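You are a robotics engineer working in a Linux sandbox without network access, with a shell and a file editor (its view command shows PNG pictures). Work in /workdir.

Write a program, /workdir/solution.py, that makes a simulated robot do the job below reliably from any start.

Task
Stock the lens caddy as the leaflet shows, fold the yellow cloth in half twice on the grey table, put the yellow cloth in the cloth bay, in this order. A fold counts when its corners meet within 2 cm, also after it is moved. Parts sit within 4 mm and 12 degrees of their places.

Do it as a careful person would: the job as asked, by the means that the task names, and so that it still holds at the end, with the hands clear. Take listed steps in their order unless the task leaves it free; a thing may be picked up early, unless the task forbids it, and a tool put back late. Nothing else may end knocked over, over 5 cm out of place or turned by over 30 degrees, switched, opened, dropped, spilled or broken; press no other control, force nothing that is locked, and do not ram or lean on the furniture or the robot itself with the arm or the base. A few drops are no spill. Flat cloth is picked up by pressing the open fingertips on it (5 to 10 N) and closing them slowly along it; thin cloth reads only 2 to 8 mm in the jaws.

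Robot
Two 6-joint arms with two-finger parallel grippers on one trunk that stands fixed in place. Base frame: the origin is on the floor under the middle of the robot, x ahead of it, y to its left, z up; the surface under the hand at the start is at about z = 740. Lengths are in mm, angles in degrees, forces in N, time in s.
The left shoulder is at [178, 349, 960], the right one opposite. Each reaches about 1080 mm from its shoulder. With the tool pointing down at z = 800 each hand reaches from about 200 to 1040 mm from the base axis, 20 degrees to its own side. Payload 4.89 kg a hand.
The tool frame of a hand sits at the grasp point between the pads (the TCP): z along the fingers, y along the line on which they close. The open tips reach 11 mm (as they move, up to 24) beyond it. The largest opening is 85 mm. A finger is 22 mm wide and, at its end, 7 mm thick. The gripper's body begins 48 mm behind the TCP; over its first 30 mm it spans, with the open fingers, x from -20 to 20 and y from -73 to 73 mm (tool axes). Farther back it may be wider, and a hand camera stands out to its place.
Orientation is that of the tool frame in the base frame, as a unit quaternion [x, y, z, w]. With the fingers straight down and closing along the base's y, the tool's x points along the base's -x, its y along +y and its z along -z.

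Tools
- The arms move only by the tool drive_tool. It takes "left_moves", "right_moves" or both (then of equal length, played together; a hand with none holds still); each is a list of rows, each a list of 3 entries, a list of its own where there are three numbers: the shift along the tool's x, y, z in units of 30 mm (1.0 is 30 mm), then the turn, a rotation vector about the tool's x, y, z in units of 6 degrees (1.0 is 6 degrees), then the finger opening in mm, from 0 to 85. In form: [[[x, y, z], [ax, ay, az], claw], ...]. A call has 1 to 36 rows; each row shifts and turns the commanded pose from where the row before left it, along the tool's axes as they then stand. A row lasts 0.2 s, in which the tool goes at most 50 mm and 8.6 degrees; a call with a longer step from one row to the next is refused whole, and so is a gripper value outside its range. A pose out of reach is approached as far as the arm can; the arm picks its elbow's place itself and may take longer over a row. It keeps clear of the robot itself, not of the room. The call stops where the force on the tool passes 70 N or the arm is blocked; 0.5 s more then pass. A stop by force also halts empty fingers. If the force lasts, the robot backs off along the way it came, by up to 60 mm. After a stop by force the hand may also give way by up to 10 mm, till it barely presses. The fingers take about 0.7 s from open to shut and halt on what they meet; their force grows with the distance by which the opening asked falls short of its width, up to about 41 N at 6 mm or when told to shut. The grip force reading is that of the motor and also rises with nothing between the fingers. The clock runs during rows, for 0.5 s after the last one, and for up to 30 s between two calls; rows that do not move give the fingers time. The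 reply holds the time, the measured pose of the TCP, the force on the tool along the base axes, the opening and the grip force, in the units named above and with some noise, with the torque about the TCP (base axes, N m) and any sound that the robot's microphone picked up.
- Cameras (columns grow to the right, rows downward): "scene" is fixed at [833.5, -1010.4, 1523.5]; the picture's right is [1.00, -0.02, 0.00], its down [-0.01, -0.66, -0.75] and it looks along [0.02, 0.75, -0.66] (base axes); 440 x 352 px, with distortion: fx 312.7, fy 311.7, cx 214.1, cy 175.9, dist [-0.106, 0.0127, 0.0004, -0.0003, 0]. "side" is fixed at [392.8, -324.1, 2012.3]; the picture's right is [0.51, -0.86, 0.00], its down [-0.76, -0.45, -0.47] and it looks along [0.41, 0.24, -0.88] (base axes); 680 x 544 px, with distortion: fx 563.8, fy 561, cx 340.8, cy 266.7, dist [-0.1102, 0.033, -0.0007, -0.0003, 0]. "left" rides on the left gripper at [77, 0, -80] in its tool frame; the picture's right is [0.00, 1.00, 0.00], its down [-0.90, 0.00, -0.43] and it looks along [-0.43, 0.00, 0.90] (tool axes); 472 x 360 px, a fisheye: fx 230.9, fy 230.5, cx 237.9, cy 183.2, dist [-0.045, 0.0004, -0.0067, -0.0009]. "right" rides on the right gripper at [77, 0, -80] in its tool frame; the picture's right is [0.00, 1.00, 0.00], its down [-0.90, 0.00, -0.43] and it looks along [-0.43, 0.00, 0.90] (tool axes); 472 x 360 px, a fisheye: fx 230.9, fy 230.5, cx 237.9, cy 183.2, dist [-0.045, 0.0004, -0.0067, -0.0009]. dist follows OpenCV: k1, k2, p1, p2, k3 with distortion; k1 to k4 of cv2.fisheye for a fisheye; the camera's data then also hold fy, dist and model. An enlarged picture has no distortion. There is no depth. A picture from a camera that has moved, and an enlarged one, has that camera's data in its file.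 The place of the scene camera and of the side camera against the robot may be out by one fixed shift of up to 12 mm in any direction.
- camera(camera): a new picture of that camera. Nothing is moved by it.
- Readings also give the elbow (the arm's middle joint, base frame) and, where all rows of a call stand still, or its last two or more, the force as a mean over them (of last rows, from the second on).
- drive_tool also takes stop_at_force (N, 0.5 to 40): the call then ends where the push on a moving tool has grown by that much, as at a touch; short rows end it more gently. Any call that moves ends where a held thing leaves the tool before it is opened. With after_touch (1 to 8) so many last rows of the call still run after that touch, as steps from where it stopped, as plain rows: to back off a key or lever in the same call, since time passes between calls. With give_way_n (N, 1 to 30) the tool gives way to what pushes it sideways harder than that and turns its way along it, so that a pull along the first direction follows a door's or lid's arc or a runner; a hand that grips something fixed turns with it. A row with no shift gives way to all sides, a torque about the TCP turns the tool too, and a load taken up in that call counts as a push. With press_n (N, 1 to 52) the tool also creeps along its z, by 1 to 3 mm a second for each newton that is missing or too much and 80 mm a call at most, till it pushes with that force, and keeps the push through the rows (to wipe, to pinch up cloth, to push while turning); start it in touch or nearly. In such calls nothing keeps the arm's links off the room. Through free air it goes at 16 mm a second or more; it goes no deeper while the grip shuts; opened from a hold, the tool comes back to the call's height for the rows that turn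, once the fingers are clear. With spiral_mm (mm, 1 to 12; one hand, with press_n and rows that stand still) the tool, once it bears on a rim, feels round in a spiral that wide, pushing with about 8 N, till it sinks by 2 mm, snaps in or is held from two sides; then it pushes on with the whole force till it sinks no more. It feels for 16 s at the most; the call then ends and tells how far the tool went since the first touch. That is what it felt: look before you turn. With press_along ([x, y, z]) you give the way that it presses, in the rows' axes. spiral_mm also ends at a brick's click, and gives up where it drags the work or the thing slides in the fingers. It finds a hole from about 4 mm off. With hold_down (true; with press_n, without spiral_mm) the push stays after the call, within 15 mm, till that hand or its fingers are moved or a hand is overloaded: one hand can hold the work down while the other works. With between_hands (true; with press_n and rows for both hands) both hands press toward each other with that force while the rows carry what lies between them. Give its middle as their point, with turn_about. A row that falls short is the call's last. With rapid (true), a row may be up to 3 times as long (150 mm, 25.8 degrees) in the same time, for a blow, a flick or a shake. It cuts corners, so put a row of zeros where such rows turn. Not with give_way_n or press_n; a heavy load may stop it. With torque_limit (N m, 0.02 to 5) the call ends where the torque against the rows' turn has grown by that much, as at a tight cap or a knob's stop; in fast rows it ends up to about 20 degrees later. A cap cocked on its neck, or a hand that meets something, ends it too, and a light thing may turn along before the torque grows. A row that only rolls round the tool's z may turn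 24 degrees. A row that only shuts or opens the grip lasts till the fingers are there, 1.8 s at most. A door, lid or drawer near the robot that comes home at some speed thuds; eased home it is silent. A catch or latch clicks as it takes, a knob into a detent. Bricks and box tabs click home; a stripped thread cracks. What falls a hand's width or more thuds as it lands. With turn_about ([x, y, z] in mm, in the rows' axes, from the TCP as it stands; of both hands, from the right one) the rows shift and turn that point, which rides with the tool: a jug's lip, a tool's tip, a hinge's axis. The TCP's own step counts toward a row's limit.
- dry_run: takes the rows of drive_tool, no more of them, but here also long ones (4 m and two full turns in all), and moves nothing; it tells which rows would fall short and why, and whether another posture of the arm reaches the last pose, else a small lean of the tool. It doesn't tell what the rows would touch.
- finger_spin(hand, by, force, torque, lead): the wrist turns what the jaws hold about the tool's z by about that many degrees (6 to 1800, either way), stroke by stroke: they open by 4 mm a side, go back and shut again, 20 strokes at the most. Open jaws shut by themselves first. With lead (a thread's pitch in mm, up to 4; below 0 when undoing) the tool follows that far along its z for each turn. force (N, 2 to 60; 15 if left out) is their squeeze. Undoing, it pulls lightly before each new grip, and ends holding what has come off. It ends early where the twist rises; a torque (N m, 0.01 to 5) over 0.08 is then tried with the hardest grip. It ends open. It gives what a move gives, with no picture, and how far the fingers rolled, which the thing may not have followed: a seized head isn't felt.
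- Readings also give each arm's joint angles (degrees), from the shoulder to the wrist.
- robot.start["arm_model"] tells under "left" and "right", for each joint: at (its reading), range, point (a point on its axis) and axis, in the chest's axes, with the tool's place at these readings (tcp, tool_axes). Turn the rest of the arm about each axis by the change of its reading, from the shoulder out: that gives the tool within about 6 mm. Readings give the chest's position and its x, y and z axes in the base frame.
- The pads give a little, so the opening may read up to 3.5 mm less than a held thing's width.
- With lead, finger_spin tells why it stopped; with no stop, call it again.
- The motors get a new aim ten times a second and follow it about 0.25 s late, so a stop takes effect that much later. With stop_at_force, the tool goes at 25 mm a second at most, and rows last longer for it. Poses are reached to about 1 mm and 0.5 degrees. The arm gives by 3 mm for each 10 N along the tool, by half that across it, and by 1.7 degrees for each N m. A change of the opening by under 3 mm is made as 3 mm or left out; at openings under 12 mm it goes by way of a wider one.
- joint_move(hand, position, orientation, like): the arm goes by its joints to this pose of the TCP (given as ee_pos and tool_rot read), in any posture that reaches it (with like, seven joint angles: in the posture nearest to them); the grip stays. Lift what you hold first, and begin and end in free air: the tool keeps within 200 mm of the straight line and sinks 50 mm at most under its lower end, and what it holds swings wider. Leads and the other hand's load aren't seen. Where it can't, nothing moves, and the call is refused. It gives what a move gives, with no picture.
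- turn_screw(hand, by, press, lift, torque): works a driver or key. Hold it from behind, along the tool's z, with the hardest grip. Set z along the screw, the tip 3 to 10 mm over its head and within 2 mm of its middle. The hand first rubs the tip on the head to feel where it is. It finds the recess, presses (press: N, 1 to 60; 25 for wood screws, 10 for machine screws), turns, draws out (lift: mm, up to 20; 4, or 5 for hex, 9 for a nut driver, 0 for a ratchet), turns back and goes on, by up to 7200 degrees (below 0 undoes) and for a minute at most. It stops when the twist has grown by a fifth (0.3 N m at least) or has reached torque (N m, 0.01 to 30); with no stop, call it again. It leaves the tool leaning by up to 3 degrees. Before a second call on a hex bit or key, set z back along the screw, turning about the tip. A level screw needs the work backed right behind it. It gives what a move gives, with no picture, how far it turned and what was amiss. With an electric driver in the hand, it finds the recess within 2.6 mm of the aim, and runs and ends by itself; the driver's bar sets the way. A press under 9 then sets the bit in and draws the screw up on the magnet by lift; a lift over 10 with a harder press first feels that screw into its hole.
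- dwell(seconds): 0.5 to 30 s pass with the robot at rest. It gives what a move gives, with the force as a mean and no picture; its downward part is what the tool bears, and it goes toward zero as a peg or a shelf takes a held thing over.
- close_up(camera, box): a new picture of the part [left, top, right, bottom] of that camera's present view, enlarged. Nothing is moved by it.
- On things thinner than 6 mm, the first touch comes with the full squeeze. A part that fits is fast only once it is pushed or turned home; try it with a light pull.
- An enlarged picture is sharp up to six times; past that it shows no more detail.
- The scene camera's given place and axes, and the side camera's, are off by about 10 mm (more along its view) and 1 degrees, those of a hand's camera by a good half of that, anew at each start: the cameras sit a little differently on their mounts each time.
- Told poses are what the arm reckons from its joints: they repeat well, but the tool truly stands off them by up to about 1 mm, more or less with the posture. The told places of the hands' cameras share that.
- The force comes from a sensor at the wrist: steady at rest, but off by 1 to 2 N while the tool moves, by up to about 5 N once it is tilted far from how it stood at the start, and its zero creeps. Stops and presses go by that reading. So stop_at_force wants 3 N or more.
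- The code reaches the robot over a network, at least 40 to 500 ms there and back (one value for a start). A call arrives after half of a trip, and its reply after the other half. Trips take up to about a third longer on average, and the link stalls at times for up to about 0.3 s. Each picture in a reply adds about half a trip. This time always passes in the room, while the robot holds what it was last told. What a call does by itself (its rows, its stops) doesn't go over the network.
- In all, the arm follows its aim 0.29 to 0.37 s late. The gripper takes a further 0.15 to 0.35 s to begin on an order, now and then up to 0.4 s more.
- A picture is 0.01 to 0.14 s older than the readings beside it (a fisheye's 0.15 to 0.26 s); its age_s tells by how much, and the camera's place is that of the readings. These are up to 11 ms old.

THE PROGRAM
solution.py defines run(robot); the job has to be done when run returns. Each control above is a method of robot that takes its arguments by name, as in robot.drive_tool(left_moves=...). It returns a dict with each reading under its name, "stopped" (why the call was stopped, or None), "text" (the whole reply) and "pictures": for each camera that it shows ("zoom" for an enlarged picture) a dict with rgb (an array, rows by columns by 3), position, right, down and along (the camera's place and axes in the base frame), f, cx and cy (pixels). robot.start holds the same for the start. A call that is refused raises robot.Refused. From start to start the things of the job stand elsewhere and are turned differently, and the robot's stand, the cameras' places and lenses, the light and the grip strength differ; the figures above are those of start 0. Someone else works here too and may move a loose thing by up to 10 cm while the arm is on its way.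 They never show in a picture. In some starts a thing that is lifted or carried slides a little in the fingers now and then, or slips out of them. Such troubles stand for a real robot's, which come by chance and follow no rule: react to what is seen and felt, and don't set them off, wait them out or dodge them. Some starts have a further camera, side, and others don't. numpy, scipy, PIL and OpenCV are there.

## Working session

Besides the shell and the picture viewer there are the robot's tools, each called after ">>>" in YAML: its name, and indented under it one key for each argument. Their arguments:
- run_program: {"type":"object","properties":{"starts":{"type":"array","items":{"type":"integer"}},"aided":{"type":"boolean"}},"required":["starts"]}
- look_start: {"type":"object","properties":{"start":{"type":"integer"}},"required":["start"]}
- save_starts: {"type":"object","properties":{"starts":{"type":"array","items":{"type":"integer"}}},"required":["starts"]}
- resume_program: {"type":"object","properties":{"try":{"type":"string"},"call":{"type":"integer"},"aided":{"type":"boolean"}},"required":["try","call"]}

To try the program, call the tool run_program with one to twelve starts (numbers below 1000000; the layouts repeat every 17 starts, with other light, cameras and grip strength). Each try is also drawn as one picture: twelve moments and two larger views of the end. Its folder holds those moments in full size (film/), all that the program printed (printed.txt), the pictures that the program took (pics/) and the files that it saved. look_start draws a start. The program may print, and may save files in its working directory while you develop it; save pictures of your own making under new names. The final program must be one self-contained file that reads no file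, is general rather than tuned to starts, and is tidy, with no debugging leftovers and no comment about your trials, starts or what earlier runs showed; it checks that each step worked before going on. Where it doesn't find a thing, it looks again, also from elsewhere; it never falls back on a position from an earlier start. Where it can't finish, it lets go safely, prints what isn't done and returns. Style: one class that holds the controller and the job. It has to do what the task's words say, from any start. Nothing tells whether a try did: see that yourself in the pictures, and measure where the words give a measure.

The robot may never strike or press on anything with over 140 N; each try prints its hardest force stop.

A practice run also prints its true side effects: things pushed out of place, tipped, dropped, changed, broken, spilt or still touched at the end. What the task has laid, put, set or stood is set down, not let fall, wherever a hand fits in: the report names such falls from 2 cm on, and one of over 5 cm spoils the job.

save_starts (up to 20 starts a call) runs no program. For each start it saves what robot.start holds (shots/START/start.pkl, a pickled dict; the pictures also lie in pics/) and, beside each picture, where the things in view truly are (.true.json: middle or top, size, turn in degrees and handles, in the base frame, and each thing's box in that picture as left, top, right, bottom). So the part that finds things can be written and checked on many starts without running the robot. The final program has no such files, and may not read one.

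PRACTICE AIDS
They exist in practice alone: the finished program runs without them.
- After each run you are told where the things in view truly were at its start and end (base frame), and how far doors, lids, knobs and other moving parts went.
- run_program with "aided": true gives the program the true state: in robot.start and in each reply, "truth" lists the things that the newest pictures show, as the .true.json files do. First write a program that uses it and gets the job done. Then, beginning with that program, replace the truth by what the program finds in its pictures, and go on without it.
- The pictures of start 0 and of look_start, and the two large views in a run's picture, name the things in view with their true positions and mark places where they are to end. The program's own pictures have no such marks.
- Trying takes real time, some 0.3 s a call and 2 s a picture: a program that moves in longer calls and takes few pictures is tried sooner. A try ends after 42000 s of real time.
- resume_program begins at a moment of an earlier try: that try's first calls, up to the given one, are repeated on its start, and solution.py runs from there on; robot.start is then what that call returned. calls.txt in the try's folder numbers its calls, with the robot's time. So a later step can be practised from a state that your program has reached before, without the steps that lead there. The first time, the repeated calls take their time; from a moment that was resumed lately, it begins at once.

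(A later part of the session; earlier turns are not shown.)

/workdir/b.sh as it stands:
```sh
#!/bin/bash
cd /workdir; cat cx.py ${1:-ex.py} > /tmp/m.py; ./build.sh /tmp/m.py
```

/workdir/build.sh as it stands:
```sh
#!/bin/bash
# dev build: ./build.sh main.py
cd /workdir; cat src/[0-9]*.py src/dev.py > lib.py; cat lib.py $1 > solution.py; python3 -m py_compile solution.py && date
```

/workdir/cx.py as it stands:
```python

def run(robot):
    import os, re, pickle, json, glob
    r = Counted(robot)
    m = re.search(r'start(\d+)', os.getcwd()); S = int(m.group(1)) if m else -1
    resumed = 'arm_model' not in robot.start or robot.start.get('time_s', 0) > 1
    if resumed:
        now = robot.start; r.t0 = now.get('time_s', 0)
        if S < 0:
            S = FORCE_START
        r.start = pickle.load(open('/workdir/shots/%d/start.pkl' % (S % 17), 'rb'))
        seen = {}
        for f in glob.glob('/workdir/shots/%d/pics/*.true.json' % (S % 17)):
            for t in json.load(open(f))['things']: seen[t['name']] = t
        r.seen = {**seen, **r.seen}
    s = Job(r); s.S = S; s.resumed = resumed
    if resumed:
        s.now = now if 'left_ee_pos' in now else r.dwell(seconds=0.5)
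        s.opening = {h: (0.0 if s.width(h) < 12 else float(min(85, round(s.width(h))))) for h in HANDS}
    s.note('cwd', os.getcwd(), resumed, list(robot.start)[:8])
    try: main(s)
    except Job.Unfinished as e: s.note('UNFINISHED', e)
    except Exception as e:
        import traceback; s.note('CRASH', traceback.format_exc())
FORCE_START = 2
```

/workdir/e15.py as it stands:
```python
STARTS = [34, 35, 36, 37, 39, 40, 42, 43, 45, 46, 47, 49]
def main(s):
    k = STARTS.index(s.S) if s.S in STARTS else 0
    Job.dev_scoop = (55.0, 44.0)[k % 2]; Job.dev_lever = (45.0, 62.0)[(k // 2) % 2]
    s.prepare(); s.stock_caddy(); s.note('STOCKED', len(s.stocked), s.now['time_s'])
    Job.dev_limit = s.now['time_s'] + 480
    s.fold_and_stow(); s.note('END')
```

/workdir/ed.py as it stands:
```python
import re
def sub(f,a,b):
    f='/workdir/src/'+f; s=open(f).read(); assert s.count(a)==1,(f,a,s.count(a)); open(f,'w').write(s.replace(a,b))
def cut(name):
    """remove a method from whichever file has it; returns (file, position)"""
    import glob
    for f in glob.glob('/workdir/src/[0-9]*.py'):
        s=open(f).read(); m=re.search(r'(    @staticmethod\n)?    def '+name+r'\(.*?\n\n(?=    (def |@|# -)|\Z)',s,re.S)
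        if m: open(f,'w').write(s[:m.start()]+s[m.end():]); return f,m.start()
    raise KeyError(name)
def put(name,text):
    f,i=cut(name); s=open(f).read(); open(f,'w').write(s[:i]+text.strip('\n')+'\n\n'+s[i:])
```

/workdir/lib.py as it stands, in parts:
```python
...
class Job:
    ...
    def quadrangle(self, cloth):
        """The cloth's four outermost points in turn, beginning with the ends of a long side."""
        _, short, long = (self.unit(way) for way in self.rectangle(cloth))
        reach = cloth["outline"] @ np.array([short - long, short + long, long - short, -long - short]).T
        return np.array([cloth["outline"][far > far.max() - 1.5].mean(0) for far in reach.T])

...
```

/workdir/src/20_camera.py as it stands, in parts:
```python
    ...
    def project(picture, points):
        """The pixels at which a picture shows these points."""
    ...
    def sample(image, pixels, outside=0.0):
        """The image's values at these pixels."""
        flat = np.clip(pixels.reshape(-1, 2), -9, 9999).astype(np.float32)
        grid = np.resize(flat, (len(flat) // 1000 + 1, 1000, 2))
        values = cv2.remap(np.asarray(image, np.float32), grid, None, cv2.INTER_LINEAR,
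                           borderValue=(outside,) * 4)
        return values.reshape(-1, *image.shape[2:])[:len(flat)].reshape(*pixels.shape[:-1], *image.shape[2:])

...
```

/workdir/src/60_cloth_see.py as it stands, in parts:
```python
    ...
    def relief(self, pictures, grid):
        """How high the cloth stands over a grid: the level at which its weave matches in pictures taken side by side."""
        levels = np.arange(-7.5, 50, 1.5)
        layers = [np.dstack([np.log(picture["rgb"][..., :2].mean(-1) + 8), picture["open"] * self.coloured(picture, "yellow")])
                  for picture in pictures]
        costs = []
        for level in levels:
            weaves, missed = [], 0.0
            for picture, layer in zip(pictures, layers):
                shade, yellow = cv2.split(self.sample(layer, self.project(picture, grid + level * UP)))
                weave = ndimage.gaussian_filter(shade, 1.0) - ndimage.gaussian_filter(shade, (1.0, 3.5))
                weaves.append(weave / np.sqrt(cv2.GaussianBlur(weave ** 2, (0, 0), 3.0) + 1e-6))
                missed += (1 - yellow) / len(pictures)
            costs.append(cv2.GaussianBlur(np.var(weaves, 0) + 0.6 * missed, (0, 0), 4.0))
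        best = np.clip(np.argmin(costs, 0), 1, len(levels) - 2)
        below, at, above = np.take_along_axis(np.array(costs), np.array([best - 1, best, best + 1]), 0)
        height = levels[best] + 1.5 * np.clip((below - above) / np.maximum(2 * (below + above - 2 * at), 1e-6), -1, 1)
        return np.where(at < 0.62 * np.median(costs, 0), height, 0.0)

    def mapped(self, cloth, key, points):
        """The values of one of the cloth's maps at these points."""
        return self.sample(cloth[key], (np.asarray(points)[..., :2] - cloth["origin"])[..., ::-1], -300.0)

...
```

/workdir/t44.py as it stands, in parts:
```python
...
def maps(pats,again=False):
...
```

View /tmp/a.png

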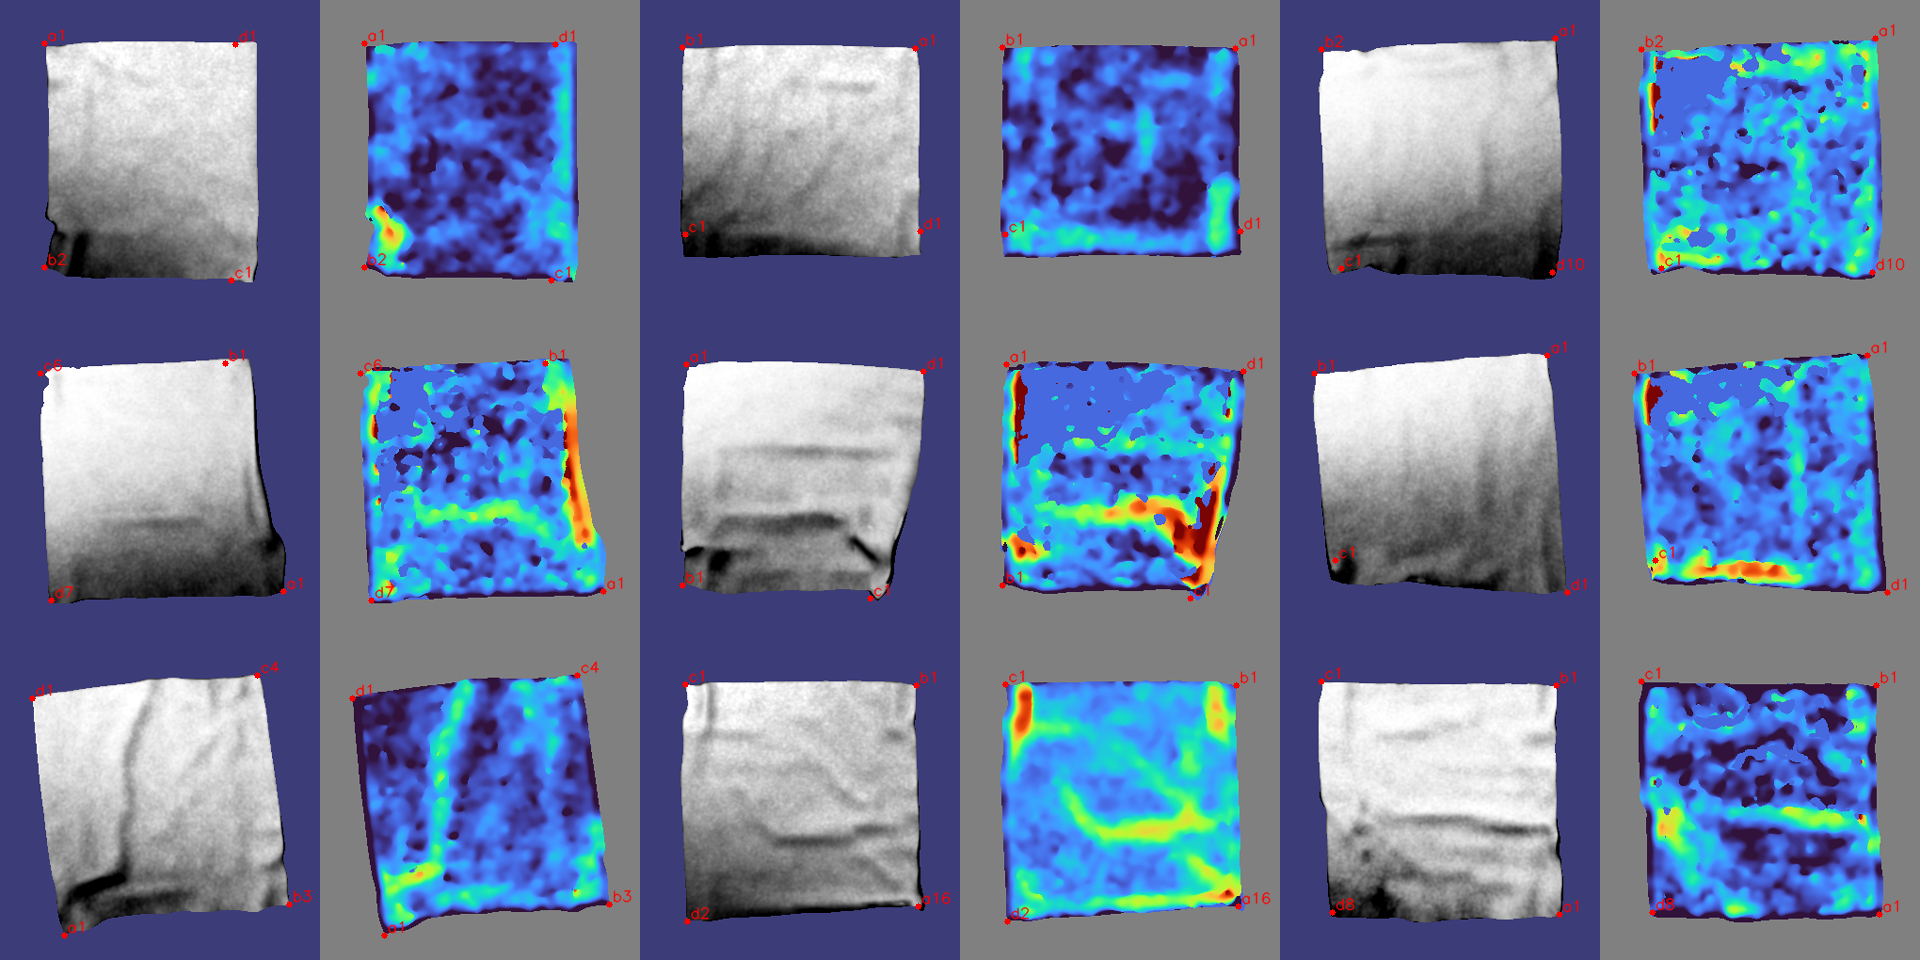

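```bash
cd /workdir && python3 - <<'E'
from ed import *
sub('60_cloth_see.py','''        return np.where(at < 0.62 * np.median(costs, 0), height, 0.0)
''','''        glare = self.sample(pictures[0]["rgb"][..., 0], self.project(pictures[0], grid)) > 250
        return np.where((at < 0.62 * np.median(costs, 0)) & (ndimage.uniform_filter(1.0 * glare, 15) < 0.4), height, 0.0)
''')
E
./b.sh e15.py; (python3 t44.py '041_*' &  python3 t44.py '042_*'; wait); cat > t45.py <<'E'
from t44 import *
j=job(0); last=None
def ordered(j,c):
    Q=j.quadrangle(c); m=Q.mean(0); Q=Q[np.argsort(np.arctan2(*(Q-m).T[::-1]))]   # near-right, far-right, far-left, near-left
    return Q
def bands(j,c,Q):
    inner=np.median(c['height'][c['depth']>35]); out=[]
    g=c['grid'][...,:2]; band=(c['depth']>6)&(c['depth']<22)
    mids=(Q+np.roll(Q,-1,0))/2; who=np.linalg.norm(g[...,None,:]-mids,axis=-1).argmin(-1)
    return np.array([np.clip(c['height'][band&(who==k)]-inner,-3,10).mean() for k in range(4)])
if __name__=='__main__':
  for c in maps(sys.argv[1:]):
    if c['area']<0.75: continue
    if last is not None and np.abs(last-c['q']).max()<2: continue
    last=c['q']; Q=ordered(j,c); sides=np.linalg.norm(Q-np.roll(Q,-1,0),axis=1); dg=np.linalg.norm(Q[:2]-Q[2:],axis=1)
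    k=np.linalg.norm(Q[:,None]-c['q'][:,:2],axis=-1).argmin(1); off=(c['q'][k,:2]-Q)
    bows=np.abs(j.mapped(c,'depth',np.linspace(Q,np.roll(Q,-1,0),20))).max(0)
    print(c['f'][5:22],'A%.2f'%c['area'],'R,F,L,N',(sides-250).round().astype(int),'dg',(dg-354).round().astype(int),'bow',bows.round().astype(int),'h',bands(j,c,Q).round(1),'| nr,fr,fl,nl',*['%s%d,%d,%d'%('abcd'[i],*o,c['q'][i,2]-740) for i,o in zip(k,off)])
E
python3 t45.py '041_*' '042_*' | sed 's/  */ /g; s/\[ /[/g'
```

```text
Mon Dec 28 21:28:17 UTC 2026
94
113
041_start11/k008_ A1.01 R,F,L,N [-4 -8 -4 -3] dg [-13 -1] bow [5 7 5 3] h [0.3 1.8 0.1 -0. ] | nr,fr,fl,nl b0,0,4 c3,0,1 d0,2,3 a-2,2,1
041_start11/k009_ A0.99 R,F,L,N [-6 -5 -1 -1] dg [2 -13] bow [4 5 4 4] h [0.9 1.7 0.3 0.2] | nr,fr,fl,nl b0,0,6 c3,-1,1 d0,1,3 a-2,1,1
041_start11/k010_ A0.99 R,F,L,N [-4 -5 -1 0] dg [-14 6] bow [4 4 3 3] h [0.5 1.9 0.8 0.3] | nr,fr,fl,nl b0,0,6 c2,-1,1 d1,1,3 a-1,1,3
041_start12/k008_ A0.99 R,F,L,N [-16 -11 -1 -9] dg [-18 -9] bow [5 8 7 8] h [1.3 1.5 -0.3 0.5] | nr,fr,fl,nl b-2,-1,3 c1,0,3 d-1,0,8 a-2,1,0
041_start12/k009_ A0.98 R,F,L,N [-6 -9 -4 -4] dg [4 -21] bow [4 4 6 3] h [1. 1.3 0.8 1. ] | nr,fr,fl,nl b-2,-1,4 c0,0,3 d-2,0,8 a-2,3,1
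041_start12/k010_ A0.97 R,F,L,N [-5 -6 -2 -2] dg [-16 5] bow [5 5 4 4] h [0.8 1.9 0.1 0. ] | nr,fr,fl,nl b-2,0,4 c0,0,3 d-1,0,8 a-1,1,1
041_start13/k011_ A0.89 R,F,L,N [-25 -8 -1 -38] dg [-15 -37] bow [8 7 15 21] h [0.7 -0.2 0.9 2.3] | nr,fr,fl,nl a0,0,4 b3,-1,1 c0,0,5 d0,0,3
041_start13/k014_ A1.00 R,F,L,N [-2 -10 -6 -8] dg [-14 -6] bow [6 4 11 5] h [0.4 0.9 0.8 1.1] | nr,fr,fl,nl b-1,-2,1 c2,0,4 d3,0,3 a-2,0,1
041_start13/k015_ A0.99 R,F,L,N [0 -6 -3 -7] dg [4 -17] bow [5 3 6 5] h [0.2 1. 1.3 1.5] | nr,fr,fl,nl b-1,-1,2 c1,0,4 d2,1,3 a-1,1,1
041_start13/k016_ A0.98 R,F,L,N [1 -6 -2 -4] dg [-14 5] bow [4 5 4 3] h [-0.2 0.1 0.7 1.1] | nr,fr,fl,nl b0,-2,1 c1,-1,3 d1,0,3 a-1,-1,7
041_start24/k012_ A0.95 R,F,L,N [-19 -14 -1 -11] dg [-24 -8] bow [7 8 9 6] h [2.1 -0.3 3.7 1. ] | nr,fr,fl,nl b0,0,12 c0,-1,5 d2,0,2 a-2,1,1
041_start24/k013_ A0.98 R,F,L,N [-5 -7 -2 -12] dg [0 -19] bow [9 3 4 4] h [0. 0.8 0.7 0. ] | nr,fr,fl,nl b1,1,13 c1,-1,2 d0,0,5 a-2,1,1
041_start24/k014_ A0.97 R,F,L,N [-2 -4 -2 -10] dg [-20 6] bow [8 5 3 4] h [0. -0.1 0.4 0.1] | nr,fr,fl,nl b0,1,13 c-1,0,5 d0,0,4 a-1,0,3
041_start25/k008_ A1.02 R,F,L,N [1 -1 -5 -3] dg [6 -12] bow [5 4 3 3] h [0.7 0.1 2.7 -0.1] | nr,fr,fl,nl c-1,-2,1 d0,0,3 a-1,0,6 b-1,2,1
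041_start25/k009_ A0.99 R,F,L,N [-2 -3 -1 -4] dg [-11 3] bow [3 3 4 4] h [1. 0.5 1.6 -0. ] | nr,fr,fl,nl c-2,-1,1 d0,0,3 a0,0,6 b-2,2,1
041_start25/k010_ A1.01 R,F,L,N [0 1 1 -4] dg [8 -10] bow [3 4 3 4] h [1. -0. 1.1 -0.1] | nr,fr,fl,nl c-1,-1,2 d1,0,3 a0,0,5 b-2,1,1
041_start3/k009_c A0.98 R,F,L,N [-8 -13 -4 -21] dg [-9 -24] bow [6 4 16 10] h [0. 1.6 2.2 0.4] | nr,fr,fl,nl c0,-3,1 d3,-1,1 a1,0,3 b16,2,1
041_start3/k010_c A0.94 R,F,L,N [-15 -7 -13 -12] dg [-31 -4] bow [6 4 6 11] h [0.9 2.1 2. 0.8] | nr,fr,fl,nl c-1,-2,1 d3,-2,1 a1,1,3 b0,0,1
041_start3/k011_c A0.98 R,F,L,N [-9 0 -3 -5] dg [8 -21] bow [4 5 6 9] h [0.6 0.7 1.8 0.3] | nr,fr,fl,nl c-1,-2,3 d1,-2,1 a-3,-1,12 b0,0,1
041_start5/k009_c A0.95 R,F,L,N [-12 -38 -19 -3] dg [-8 -46] bow [26 11 3 6] h [3.5 0.9 0.3 0. ] | nr,fr,fl,nl c0,-3,1 d-29,-3,1 a0,-1,10 b-2,0,1
041_start5/k012_c A0.90 R,F,L,N [-22 -53 -8 -8] dg [-32 -35] bow [24 8 11 5] h [3.9 3.6 -0.7 -1. ] | nr,fr,fl,nl b0,-3,1 c-34,12,1 d1,1,2 a-2,0,1
041_start5/k015_c A0.95 R,F,L,N [-18 -46 -7 -4] dg [-6 -51] bow [30 17 6 7] h [3.9 0.5 0. 0. ] | nr,fr,fl,nl a1,-4,1 b-46,-6,1 c1,2,3 d-2,0,2
041_start5/k018_c A0.95 R,F,L,N [-26 -27 -8 -3] dg [-37 -11] bow [3 16 25 3] h [2.6 6.2 0.2 0. ] | nr,fr,fl,nl d0,-3,1 a-21,-3,1 b-14,-17,1 c-3,0,1
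041_start6/k008_c A0.78 R,F,L,N [-61 -47 -45 -25] dg [-63 -63] bow [22 26 5 5] h [1.9 8. 1.1 2.7] | nr,fr,fl,nl b-2,0,1 c-25,52,1 d-28,14,0 a0,4,1
041_start6/k012_c A0.93 R,F,L,N [-26 -11 -46 -7] dg [-34 -30] bow [4 34 8 3] h [3.1 7.7 3.1 0.9] | nr,fr,fl,nl b0,-1,3 c-23,0,1 d-12,-33,1 a-1,0,1
041_start6/k015_c A1.01 R,F,L,N [-6 -10 -3 -2] dg [-10 -6] bow [4 6 8 8] h [1.9 1.6 2.2 0.8] | nr,fr,fl,nl a-1,-2,1 b2,-1,2 c2,2,1 d0,1,1
041_start6/k016_c A0.97 R,F,L,N [-8 -7 -7 -5] dg [0 -21] bow [4 6 5 5] h [1.3 0.7 1.4 0.2] | nr,fr,fl,nl a-1,-1,2 b1,-1,2 c2,1,1 d-1,1,1
041_start7/k009_c A0.89 R,F,L,N [-30 -32 -14 -11] dg [-49 -14] bow [10 6 8 13] h [1.1 3.3 3.5 2. ] | nr,fr,fl,nl b0,1,14 c0,-2,3 d-10,2,1 a-1,0,5
041_start7/k012_c A0.98 R,F,L,N [-27 0 -5 -11] dg [-5 -27] bow [3 12 10 8] h [1.8 1.9 1.8 -0.1] | nr,fr,fl,nl c-2,-2,3 d0,2,1 a2,2,1 b0,-1,14
041_start7/k016_c A0.98 R,F,L,N [-3 -8 -5 -9] dg [-17 -1] bow [7 6 8 4] h [1.9 0.9 0.6 2.1] | nr,fr,fl,nl d-2,0,7 a0,-2,2 b-5,-1,13 c-2,0,3
041_start7/k017_c A0.98 R,F,L,N [-2 -3 -4 -8] dg [1 -14] bow [6 5 2 5] h [1.7 0.9 0.6 2.1] | nr,fr,fl,nl d0,2,17 a0,-2,1 b-5,-1,12 c-2,0,3
041_start7/k018_c A1.00 R,F,L,N [0 -1 2 -3] dg [-11 9] bow [6 4 3 4] h [1.2 0.2 -0. -0. ] | nr,fr,fl,nl d0,1,17 a0,-2,2 b-5,0,12 c-1,0,3
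041_start8/k008_c A0.98 R,F,L,N [-6 -4 1 -33] dg [0 -31] bow [6 5 13 3] h [0.9 -0.2 4. 0.2] | nr,fr,fl,nl c-1,-2,1 d1,-1,2 a-1,0,7 b13,-10,1
041_start8/k011_c A1.01 R,F,L,N [-9 -7 -6 -6] dg [-6 -14] bow [6 6 7 7] h [1. 0.2 2.7 0.3] | nr,fr,fl,nl c-1,-3,1 d2,-1,1 a0,1,2 b-1,2,1
041_start8/k012_c A0.99 R,F,L,N [-2 -5 -6 -8] dg [-17 1] bow [5 5 6 4] h [0.5 0.4 2.6 0.8] | nr,fr,fl,nl c-2,-1,1 d1,-2,2 a1,1,2 b-1,2,1
041_start8/k013_c A1.00 R,F,L,N [1 -7 -4 -3] dg [4 -14] bow [5 5 4 4] h [0.8 0.2 1.5 -0. ] | nr,fr,fl,nl c-1,-2,1 d2,-1,1 a1,2,1 b-1,2,1
041_start9/k008_c A0.99 R,F,L,N [0 -7 -6 2] dg [3 -12] bow [7 10 5 3] h [1.2 0.1 0.8 -0.9] | nr,fr,fl,nl c-1,-2,1 d3,0,2 a0,2,4 b0,0,4
041_start9/k009_c A1.00 R,F,L,N [-1 -2 1 1] dg [-7 5] bow [4 4 3 3] h [1.9 0.8 0.8 0.2] | nr,fr,fl,nl c0,-2,1 d1,0,2 a1,2,3 b-1,1,4
042_start34/k147_ A0.76 R,F,L,N [0 -82 -14 -10] dg [-61 -19] bow [7 4 17 4] h [-0.2 2.4 9.1 1.6] | nr,fr,fl,nl b-2,-1,1 c3,-1,1 d-39,-63,3 a0,4,7
042_start34/k148_ A0.89 R,F,L,N [-17 -31 2 -28] dg [-24 -29] bow [6 9 5 6] h [2.4 0.9 2.8 1. ] | nr,fr,fl,nl a-4,-2,1 b0,-3,2 c0,-22,1 d1,-21,1
042_start34/k149_ A0.88 R,F,L,N [-35 -13 -29 -2] dg [-24 -31] bow [8 7 5 4] h [1.9 5.5 1.7 0.7] | nr,fr,fl,nl b-1,-1,4 c-18,8,2 d-23,1,1 a-2,2,1
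042_start34/k150_ A0.91 R,F,L,N [-29 -1 -28 -6] dg [-18 -28] bow [6 6 6 3] h [1.3 4.2 1.8 -0.2] | nr,fr,fl,nl b-1,-1,1 c-21,2,1 d-22,-1,1 a-1,1,1
042_start34/k151_ A0.90 R,F,L,N [-32 -1 -34 -6] dg [-25 -27] bow [5 5 5 6] h [1.2 2.3 1.4 -0.1] | nr,fr,fl,nl b-2,-3,1 c-21,0,1 d-22,1,1 a-1,1,1
042_start34/k152_ A0.82 R,F,L,N [-1 -35 -12 -51] dg [-28 -42] bow [6 4 9 4] h [2.8 0.6 5.4 0.3] | nr,fr,fl,nl c-1,22,1 d0,21,5 a1,2,1 b0,-23,1
042_start35/k076_ A1.00 R,F,L,N [-5 -9 -10 -5] dg [-5 -16] bow [9 9 5 5] h [-0. 0.1 0. 0. ] | nr,fr,fl,nl c-2,-2,1 d-1,1,8 a1,0,1 b-2,2,1
042_start35/k077_ A1.01 R,F,L,N [-3 -6 -6 -4] dg [-4 -10] bow [9 8 5 4] h [0.1 1.6 0. 0. ] | nr,fr,fl,nl c-2,-2,1 d-1,0,8 a1,0,1 b-1,1,1
042_start37/k246_ A0.80 R,F,L,N [-27 -10 -33 -49] dg [-50 -36] bow [11 24 25 19] h [1.1 1.1 4.6 -0.1] | nr,fr,fl,nl b-2,0,1 c0,-3,1 d0,0,3 a-3,-4,5
042_start37/k247_ A0.87 R,F,L,N [0 -14 -63 -2] dg [-32 -27] bow [11 12 8 8] h [0.2 4.1 0.5 0.1] | nr,fr,fl,nl c-1,0,6 d2,0,1 a-9,4,1 b1,2,1
042_start37/k248_ A0.98 R,F,L,N [-3 0 -13 -9] dg [-10 -9] bow [8 4 2 6] h [1.4 2.3 2.2 0.8] | nr,fr,fl,nl c-1,-2,1 d3,0,2 a-2,-4,16 b0,2,1
042_start39/k076_ A0.81 R,F,L,N [-92 -8 -8 -14] dg [-61 -30] bow [4 9 5 13] h [0.4 2.1 0.9 0. ] | nr,fr,fl,nl c51,20,1 d0,-2,2 a4,-3,1 b0,1,1
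042_start39/k077_ A0.97 R,F,L,N [-16 -10 -8 -2] dg [-13 -13] bow [7 5 7 5] h [1.8 0.2 1.3 -0. ] | nr,fr,fl,nl c-2,-3,1 d2,-2,1 a-1,0,9 b0,2,1
042_start39/k079_ A0.95 R,F,L,N [-5 -42 -7 -5] dg [-17 -25] bow [15 6 10 8] h [3. 1.6 0.4 0.3] | nr,fr,fl,nl d-2,-3,1 a0,5,1 b4,1,1 c-1,1,1
042_start39/k082_ A0.98 R,F,L,N [-9 -14 -1 -4] dg [-17 -5] bow [6 7 8 6] h [2.1 3.3 0.1 0. ] | nr,fr,fl,nl d-2,-3,1 a2,-1,2 b3,2,1 c0,2,1
042_start39/k083_ A1.00 R,F,L,N [-4 -11 1 -3] dg [-6 -6] bow [6 7 6 5] h [1.9 3.1 0.4 0.4] | nr,fr,fl,nl d-2,-3,1 a2,-2,2 b3,1,1 c0,1,1
042_start40/k075_ A0.79 R,F,L,N [-77 -27 -8 -21] dg [-64 -36] bow [14 4 5 9] h [0. 0.9 0. 0. ] | nr,fr,fl,nl c42,6,8 d0,-1,2 a0,1,1 b-2,3,1
042_start40/k077_ A0.99 R,F,L,N [-3 -11 -8 -7] dg [-15 -6] bow [4 4 11 7] h [2.8 1.7 1.1 1.3] | nr,fr,fl,nl d-3,-1,1 a1,0,1 b1,3,1 c-4,1,6
042_start40/k078_ A1.00 R,F,L,N [-1 -8 -4 -4] dg [-8 -5] bow [4 4 7 7] h [2.6 1.4 0.8 0.8] | nr,fr,fl,nl d-3,-1,2 a0,0,1 b0,2,1 c-3,1,6
042_start42/k077_ A0.98 R,F,L,N [0 -11 -6 -10] dg [-7 -13] bow [7 9 5 9] h [0.5 1.8 0.6 0.3] | nr,fr,fl,nl d0,-1,1 a4,0,1 b1,1,3 c0,0,4
042_start43/k077_ A0.98 R,F,L,N [-1 -4 -24 -10] dg [-14 -14] bow [8 7 4 10] h [0.6 0.6 1.1 1.9] | nr,fr,fl,nl d-1,-1,3 a4,0,1 b2,3,2 c-3,-3,15
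042_start43/k078_ A1.00 R,F,L,N [-6 -3 1 -2] dg [-7 -1] bow [5 9 5 7] h [1.3 -0.1 0.8 0.1] | nr,fr,fl,nl c1,-1,13 d1,0,2 a1,0,4 b0,1,-1
042_start45/k077_ A0.88 R,F,L,N [-4 -30 -8 -34] dg [-25 -29] bow [3 3 8 10] h [1.3 0.9 0.6 2.3] | nr,fr,fl,nl d12,11,27 a-4,16,18 b2,1,2 c0,3,1
042_start45/k078_ A1.00 R,F,L,N [-3 -6 -9 -10] dg [-12 -9] bow [7 4 12 5] h [0.4 -0.1 1.5 0. ] | nr,fr,fl,nl a-1,-1,4 b1,-2,2 c3,2,1 d-1,1,2
042_start46/k117_ A0.81 R,F,L,N [-10 -51 -8 -67] dg [-55 -39] bow [16 9 15 7] h [5. 1. 2.3 0.4] | nr,fr,fl,nl a12,50,6 b-28,-20,1 c-2,-11,1 d0,-2,9
042_start46/k118_ A0.98 R,F,L,N [-17 -14 -1 -6] dg [-15 -13] bow [8 6 9 5] h [1.1 2.2 2.2 1.1] | nr,fr,fl,nl b-3,-3,2 c-3,10,1 d-2,-1,10 a-2,1,1
042_start46/k119_ A0.94 R,F,L,N [-5 -5 -3 -38] dg [-14 -23] bow [10 6 10 4] h [0.8 1.4 4.1 0. ] | nr,fr,fl,nl c3,-7,6 d-1,0,7 a1,1,1 b3,-23,1
042_start46/k123_ A0.93 R,F,L,N [-1 -5 -5 -36] dg [-10 -24] bow [8 5 9 5] h [1. 0.9 4.1 0.4] | nr,fr,fl,nl c4,-5,5 d-1,1,7 a0,2,1 b4,-22,1
042_start46/k127_ A0.80 R,F,L,N [-38 -44 -8 -33] dg [-39 -49] bow [7 10 9 3] h [1. 6.5 8.3 -0.5] | nr,fr,fl,nl c0,0,9 d-24,7,1 a-9,-32,24 b2,-23,1
042_start47/k147_ A0.93 R,F,L,N [-38 -7 -7 -2] dg [-9 -31] bow [5 8 9 4] h [1.3 5.5 1.7 -0.4] | nr,fr,fl,nl c-1,-2,1 d-20,6,1 a3,1,1 b-1,2,1
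042_start47/k148_ A0.92 R,F,L,N [-3 -65 -11 -7] dg [-53 -12] bow [9 7 27 7] h [1. 3. 4.4 0.9] | nr,fr,fl,nl b0,-2,1 c1,0,3 d-31,-36,1 a0,2,1
042_start47/k149_ A0.94 R,F,L,N [-22 -39 -9 -3] dg [-37 -17] bow [7 9 15 10] h [0.9 1.1 0.9 0. ] | nr,fr,fl,nl a-4,-3,1 b3,-1,1 c3,-11,1 d0,2,1
042_start47/k151_ A0.97 R,F,L,N [-32 -3 -2 -7] dg [-6 -27] bow [8 6 5 6] h [2.7 5. 1.1 0.5] | nr,fr,fl,nl b-1,-2,1 c-20,3,1 d3,2,1 a0,2,1
042_start49/k075_ A0.82 R,F,L,N [-48 -10 -99 -2] dg [-68 -41] bow [7 44 8 8] h [0.9 2.3 1.9 -1.3] | nr,fr,fl,nl d-2,0,1 c-3,-4,1 b-30,-53,1 a0,2,2
042_start49/k076_ A0.96 R,F,L,N [-16 -9 -15 -3] dg [-18 -13] bow [4 12 7 4] h [1.2 -0.5 2.2 -0.7] | nr,fr,fl,nl d-1,-2,1 c1,-2,1 b1,3,1 a-2,1,1
042_start49/k077_ A0.97 R,F,L,N [-7 -35 -5 -10] dg [-11 -30] bow [22 7 8 5] h [1.4 0.6 -0. 0.9] | nr,fr,fl,nl c-1,-2,1 b-17,-13,1 a0,0,7 d-1,3,1
042_start49/k078_ A1.00 R,F,L,N [-5 -13 -6 0] dg [-15 -3] bow [4 5 10 8] h [0.9 0.1 1. 0.1] | nr,fr,fl,nl b0,2,14 a0,0,5 d3,2,1 c-1,1,1
042_start49/k079_ A1.01 R,F,L,N [-3 -7 -2 0] dg [-8 -2] bow [5 6 6 8] h [0.9 -0. 0.8 0.1] | nr,fr,fl,nl b0,4,17 a1,0,5 d2,1,1 c-1,2,1
```

```bash
cd /workdir && ls && wc -l src/*.py && cat b.sh
```

```text
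__pycache__
at.sh
b.sh
base.py
build.sh
cal0.py
cal1.py
cal2.py
cx.py
dec.py
dec2.py
devlib.py
e0.py
e1.py
e10.py
e11.py
e12.py
e13.py
e14.py
e15.py
e2.py
e3.py
e4.py
e5.py
e6.py
e7.py
e8.py
e9.py
ed.py
ex.py
ex_stock.py
lg.sh
lib.py
mock.py
mont.py
mounts005.pkl
pics
runs
seq.py
shots
show.sh
solution.py
src
src_old_1600
src_old_1900
src_old_2120
start0
t1.py
t10.py
t11.py
t12.py
t13.py
t2.py
t20.py
t21.py
t22.py
t23.py
t24.py
t25.py
t26.py
t27.py
t3.py
t30.py
t31.py
t32.py
t33.py
t34.py
t35.py
t36.py
t4.py
t40.py
t41.py
t42.py
t43.py
t44.py
t45.py
t5.py
t6.py
t7.py
t8.py
t9.py
v.py
   124 src/00_head.py
    33 src/05_init.py
   179 src/10_motion.py
    44 src/15_room.py
   240 src/20_camera.py
    67 src/25_table.py
    93 src/30_caddy.py
    63 src/40_shapes.py
   211 src/45_spot.py
   305 src/50_stock.py
    55 src/55_arms.py
   170 src/60_cloth_see.py
   222 src/65_cloth_hands.py
   166 src/70_spread.py
   117 src/75_fold.py
    57 src/80_job.py
   113 src/dev.py
  2259 total
#!/bin/bash
cd /workdir; cat cx.py ${1:-ex.py} > /tmp/m.py; ./build.sh /tmp/m.py
```

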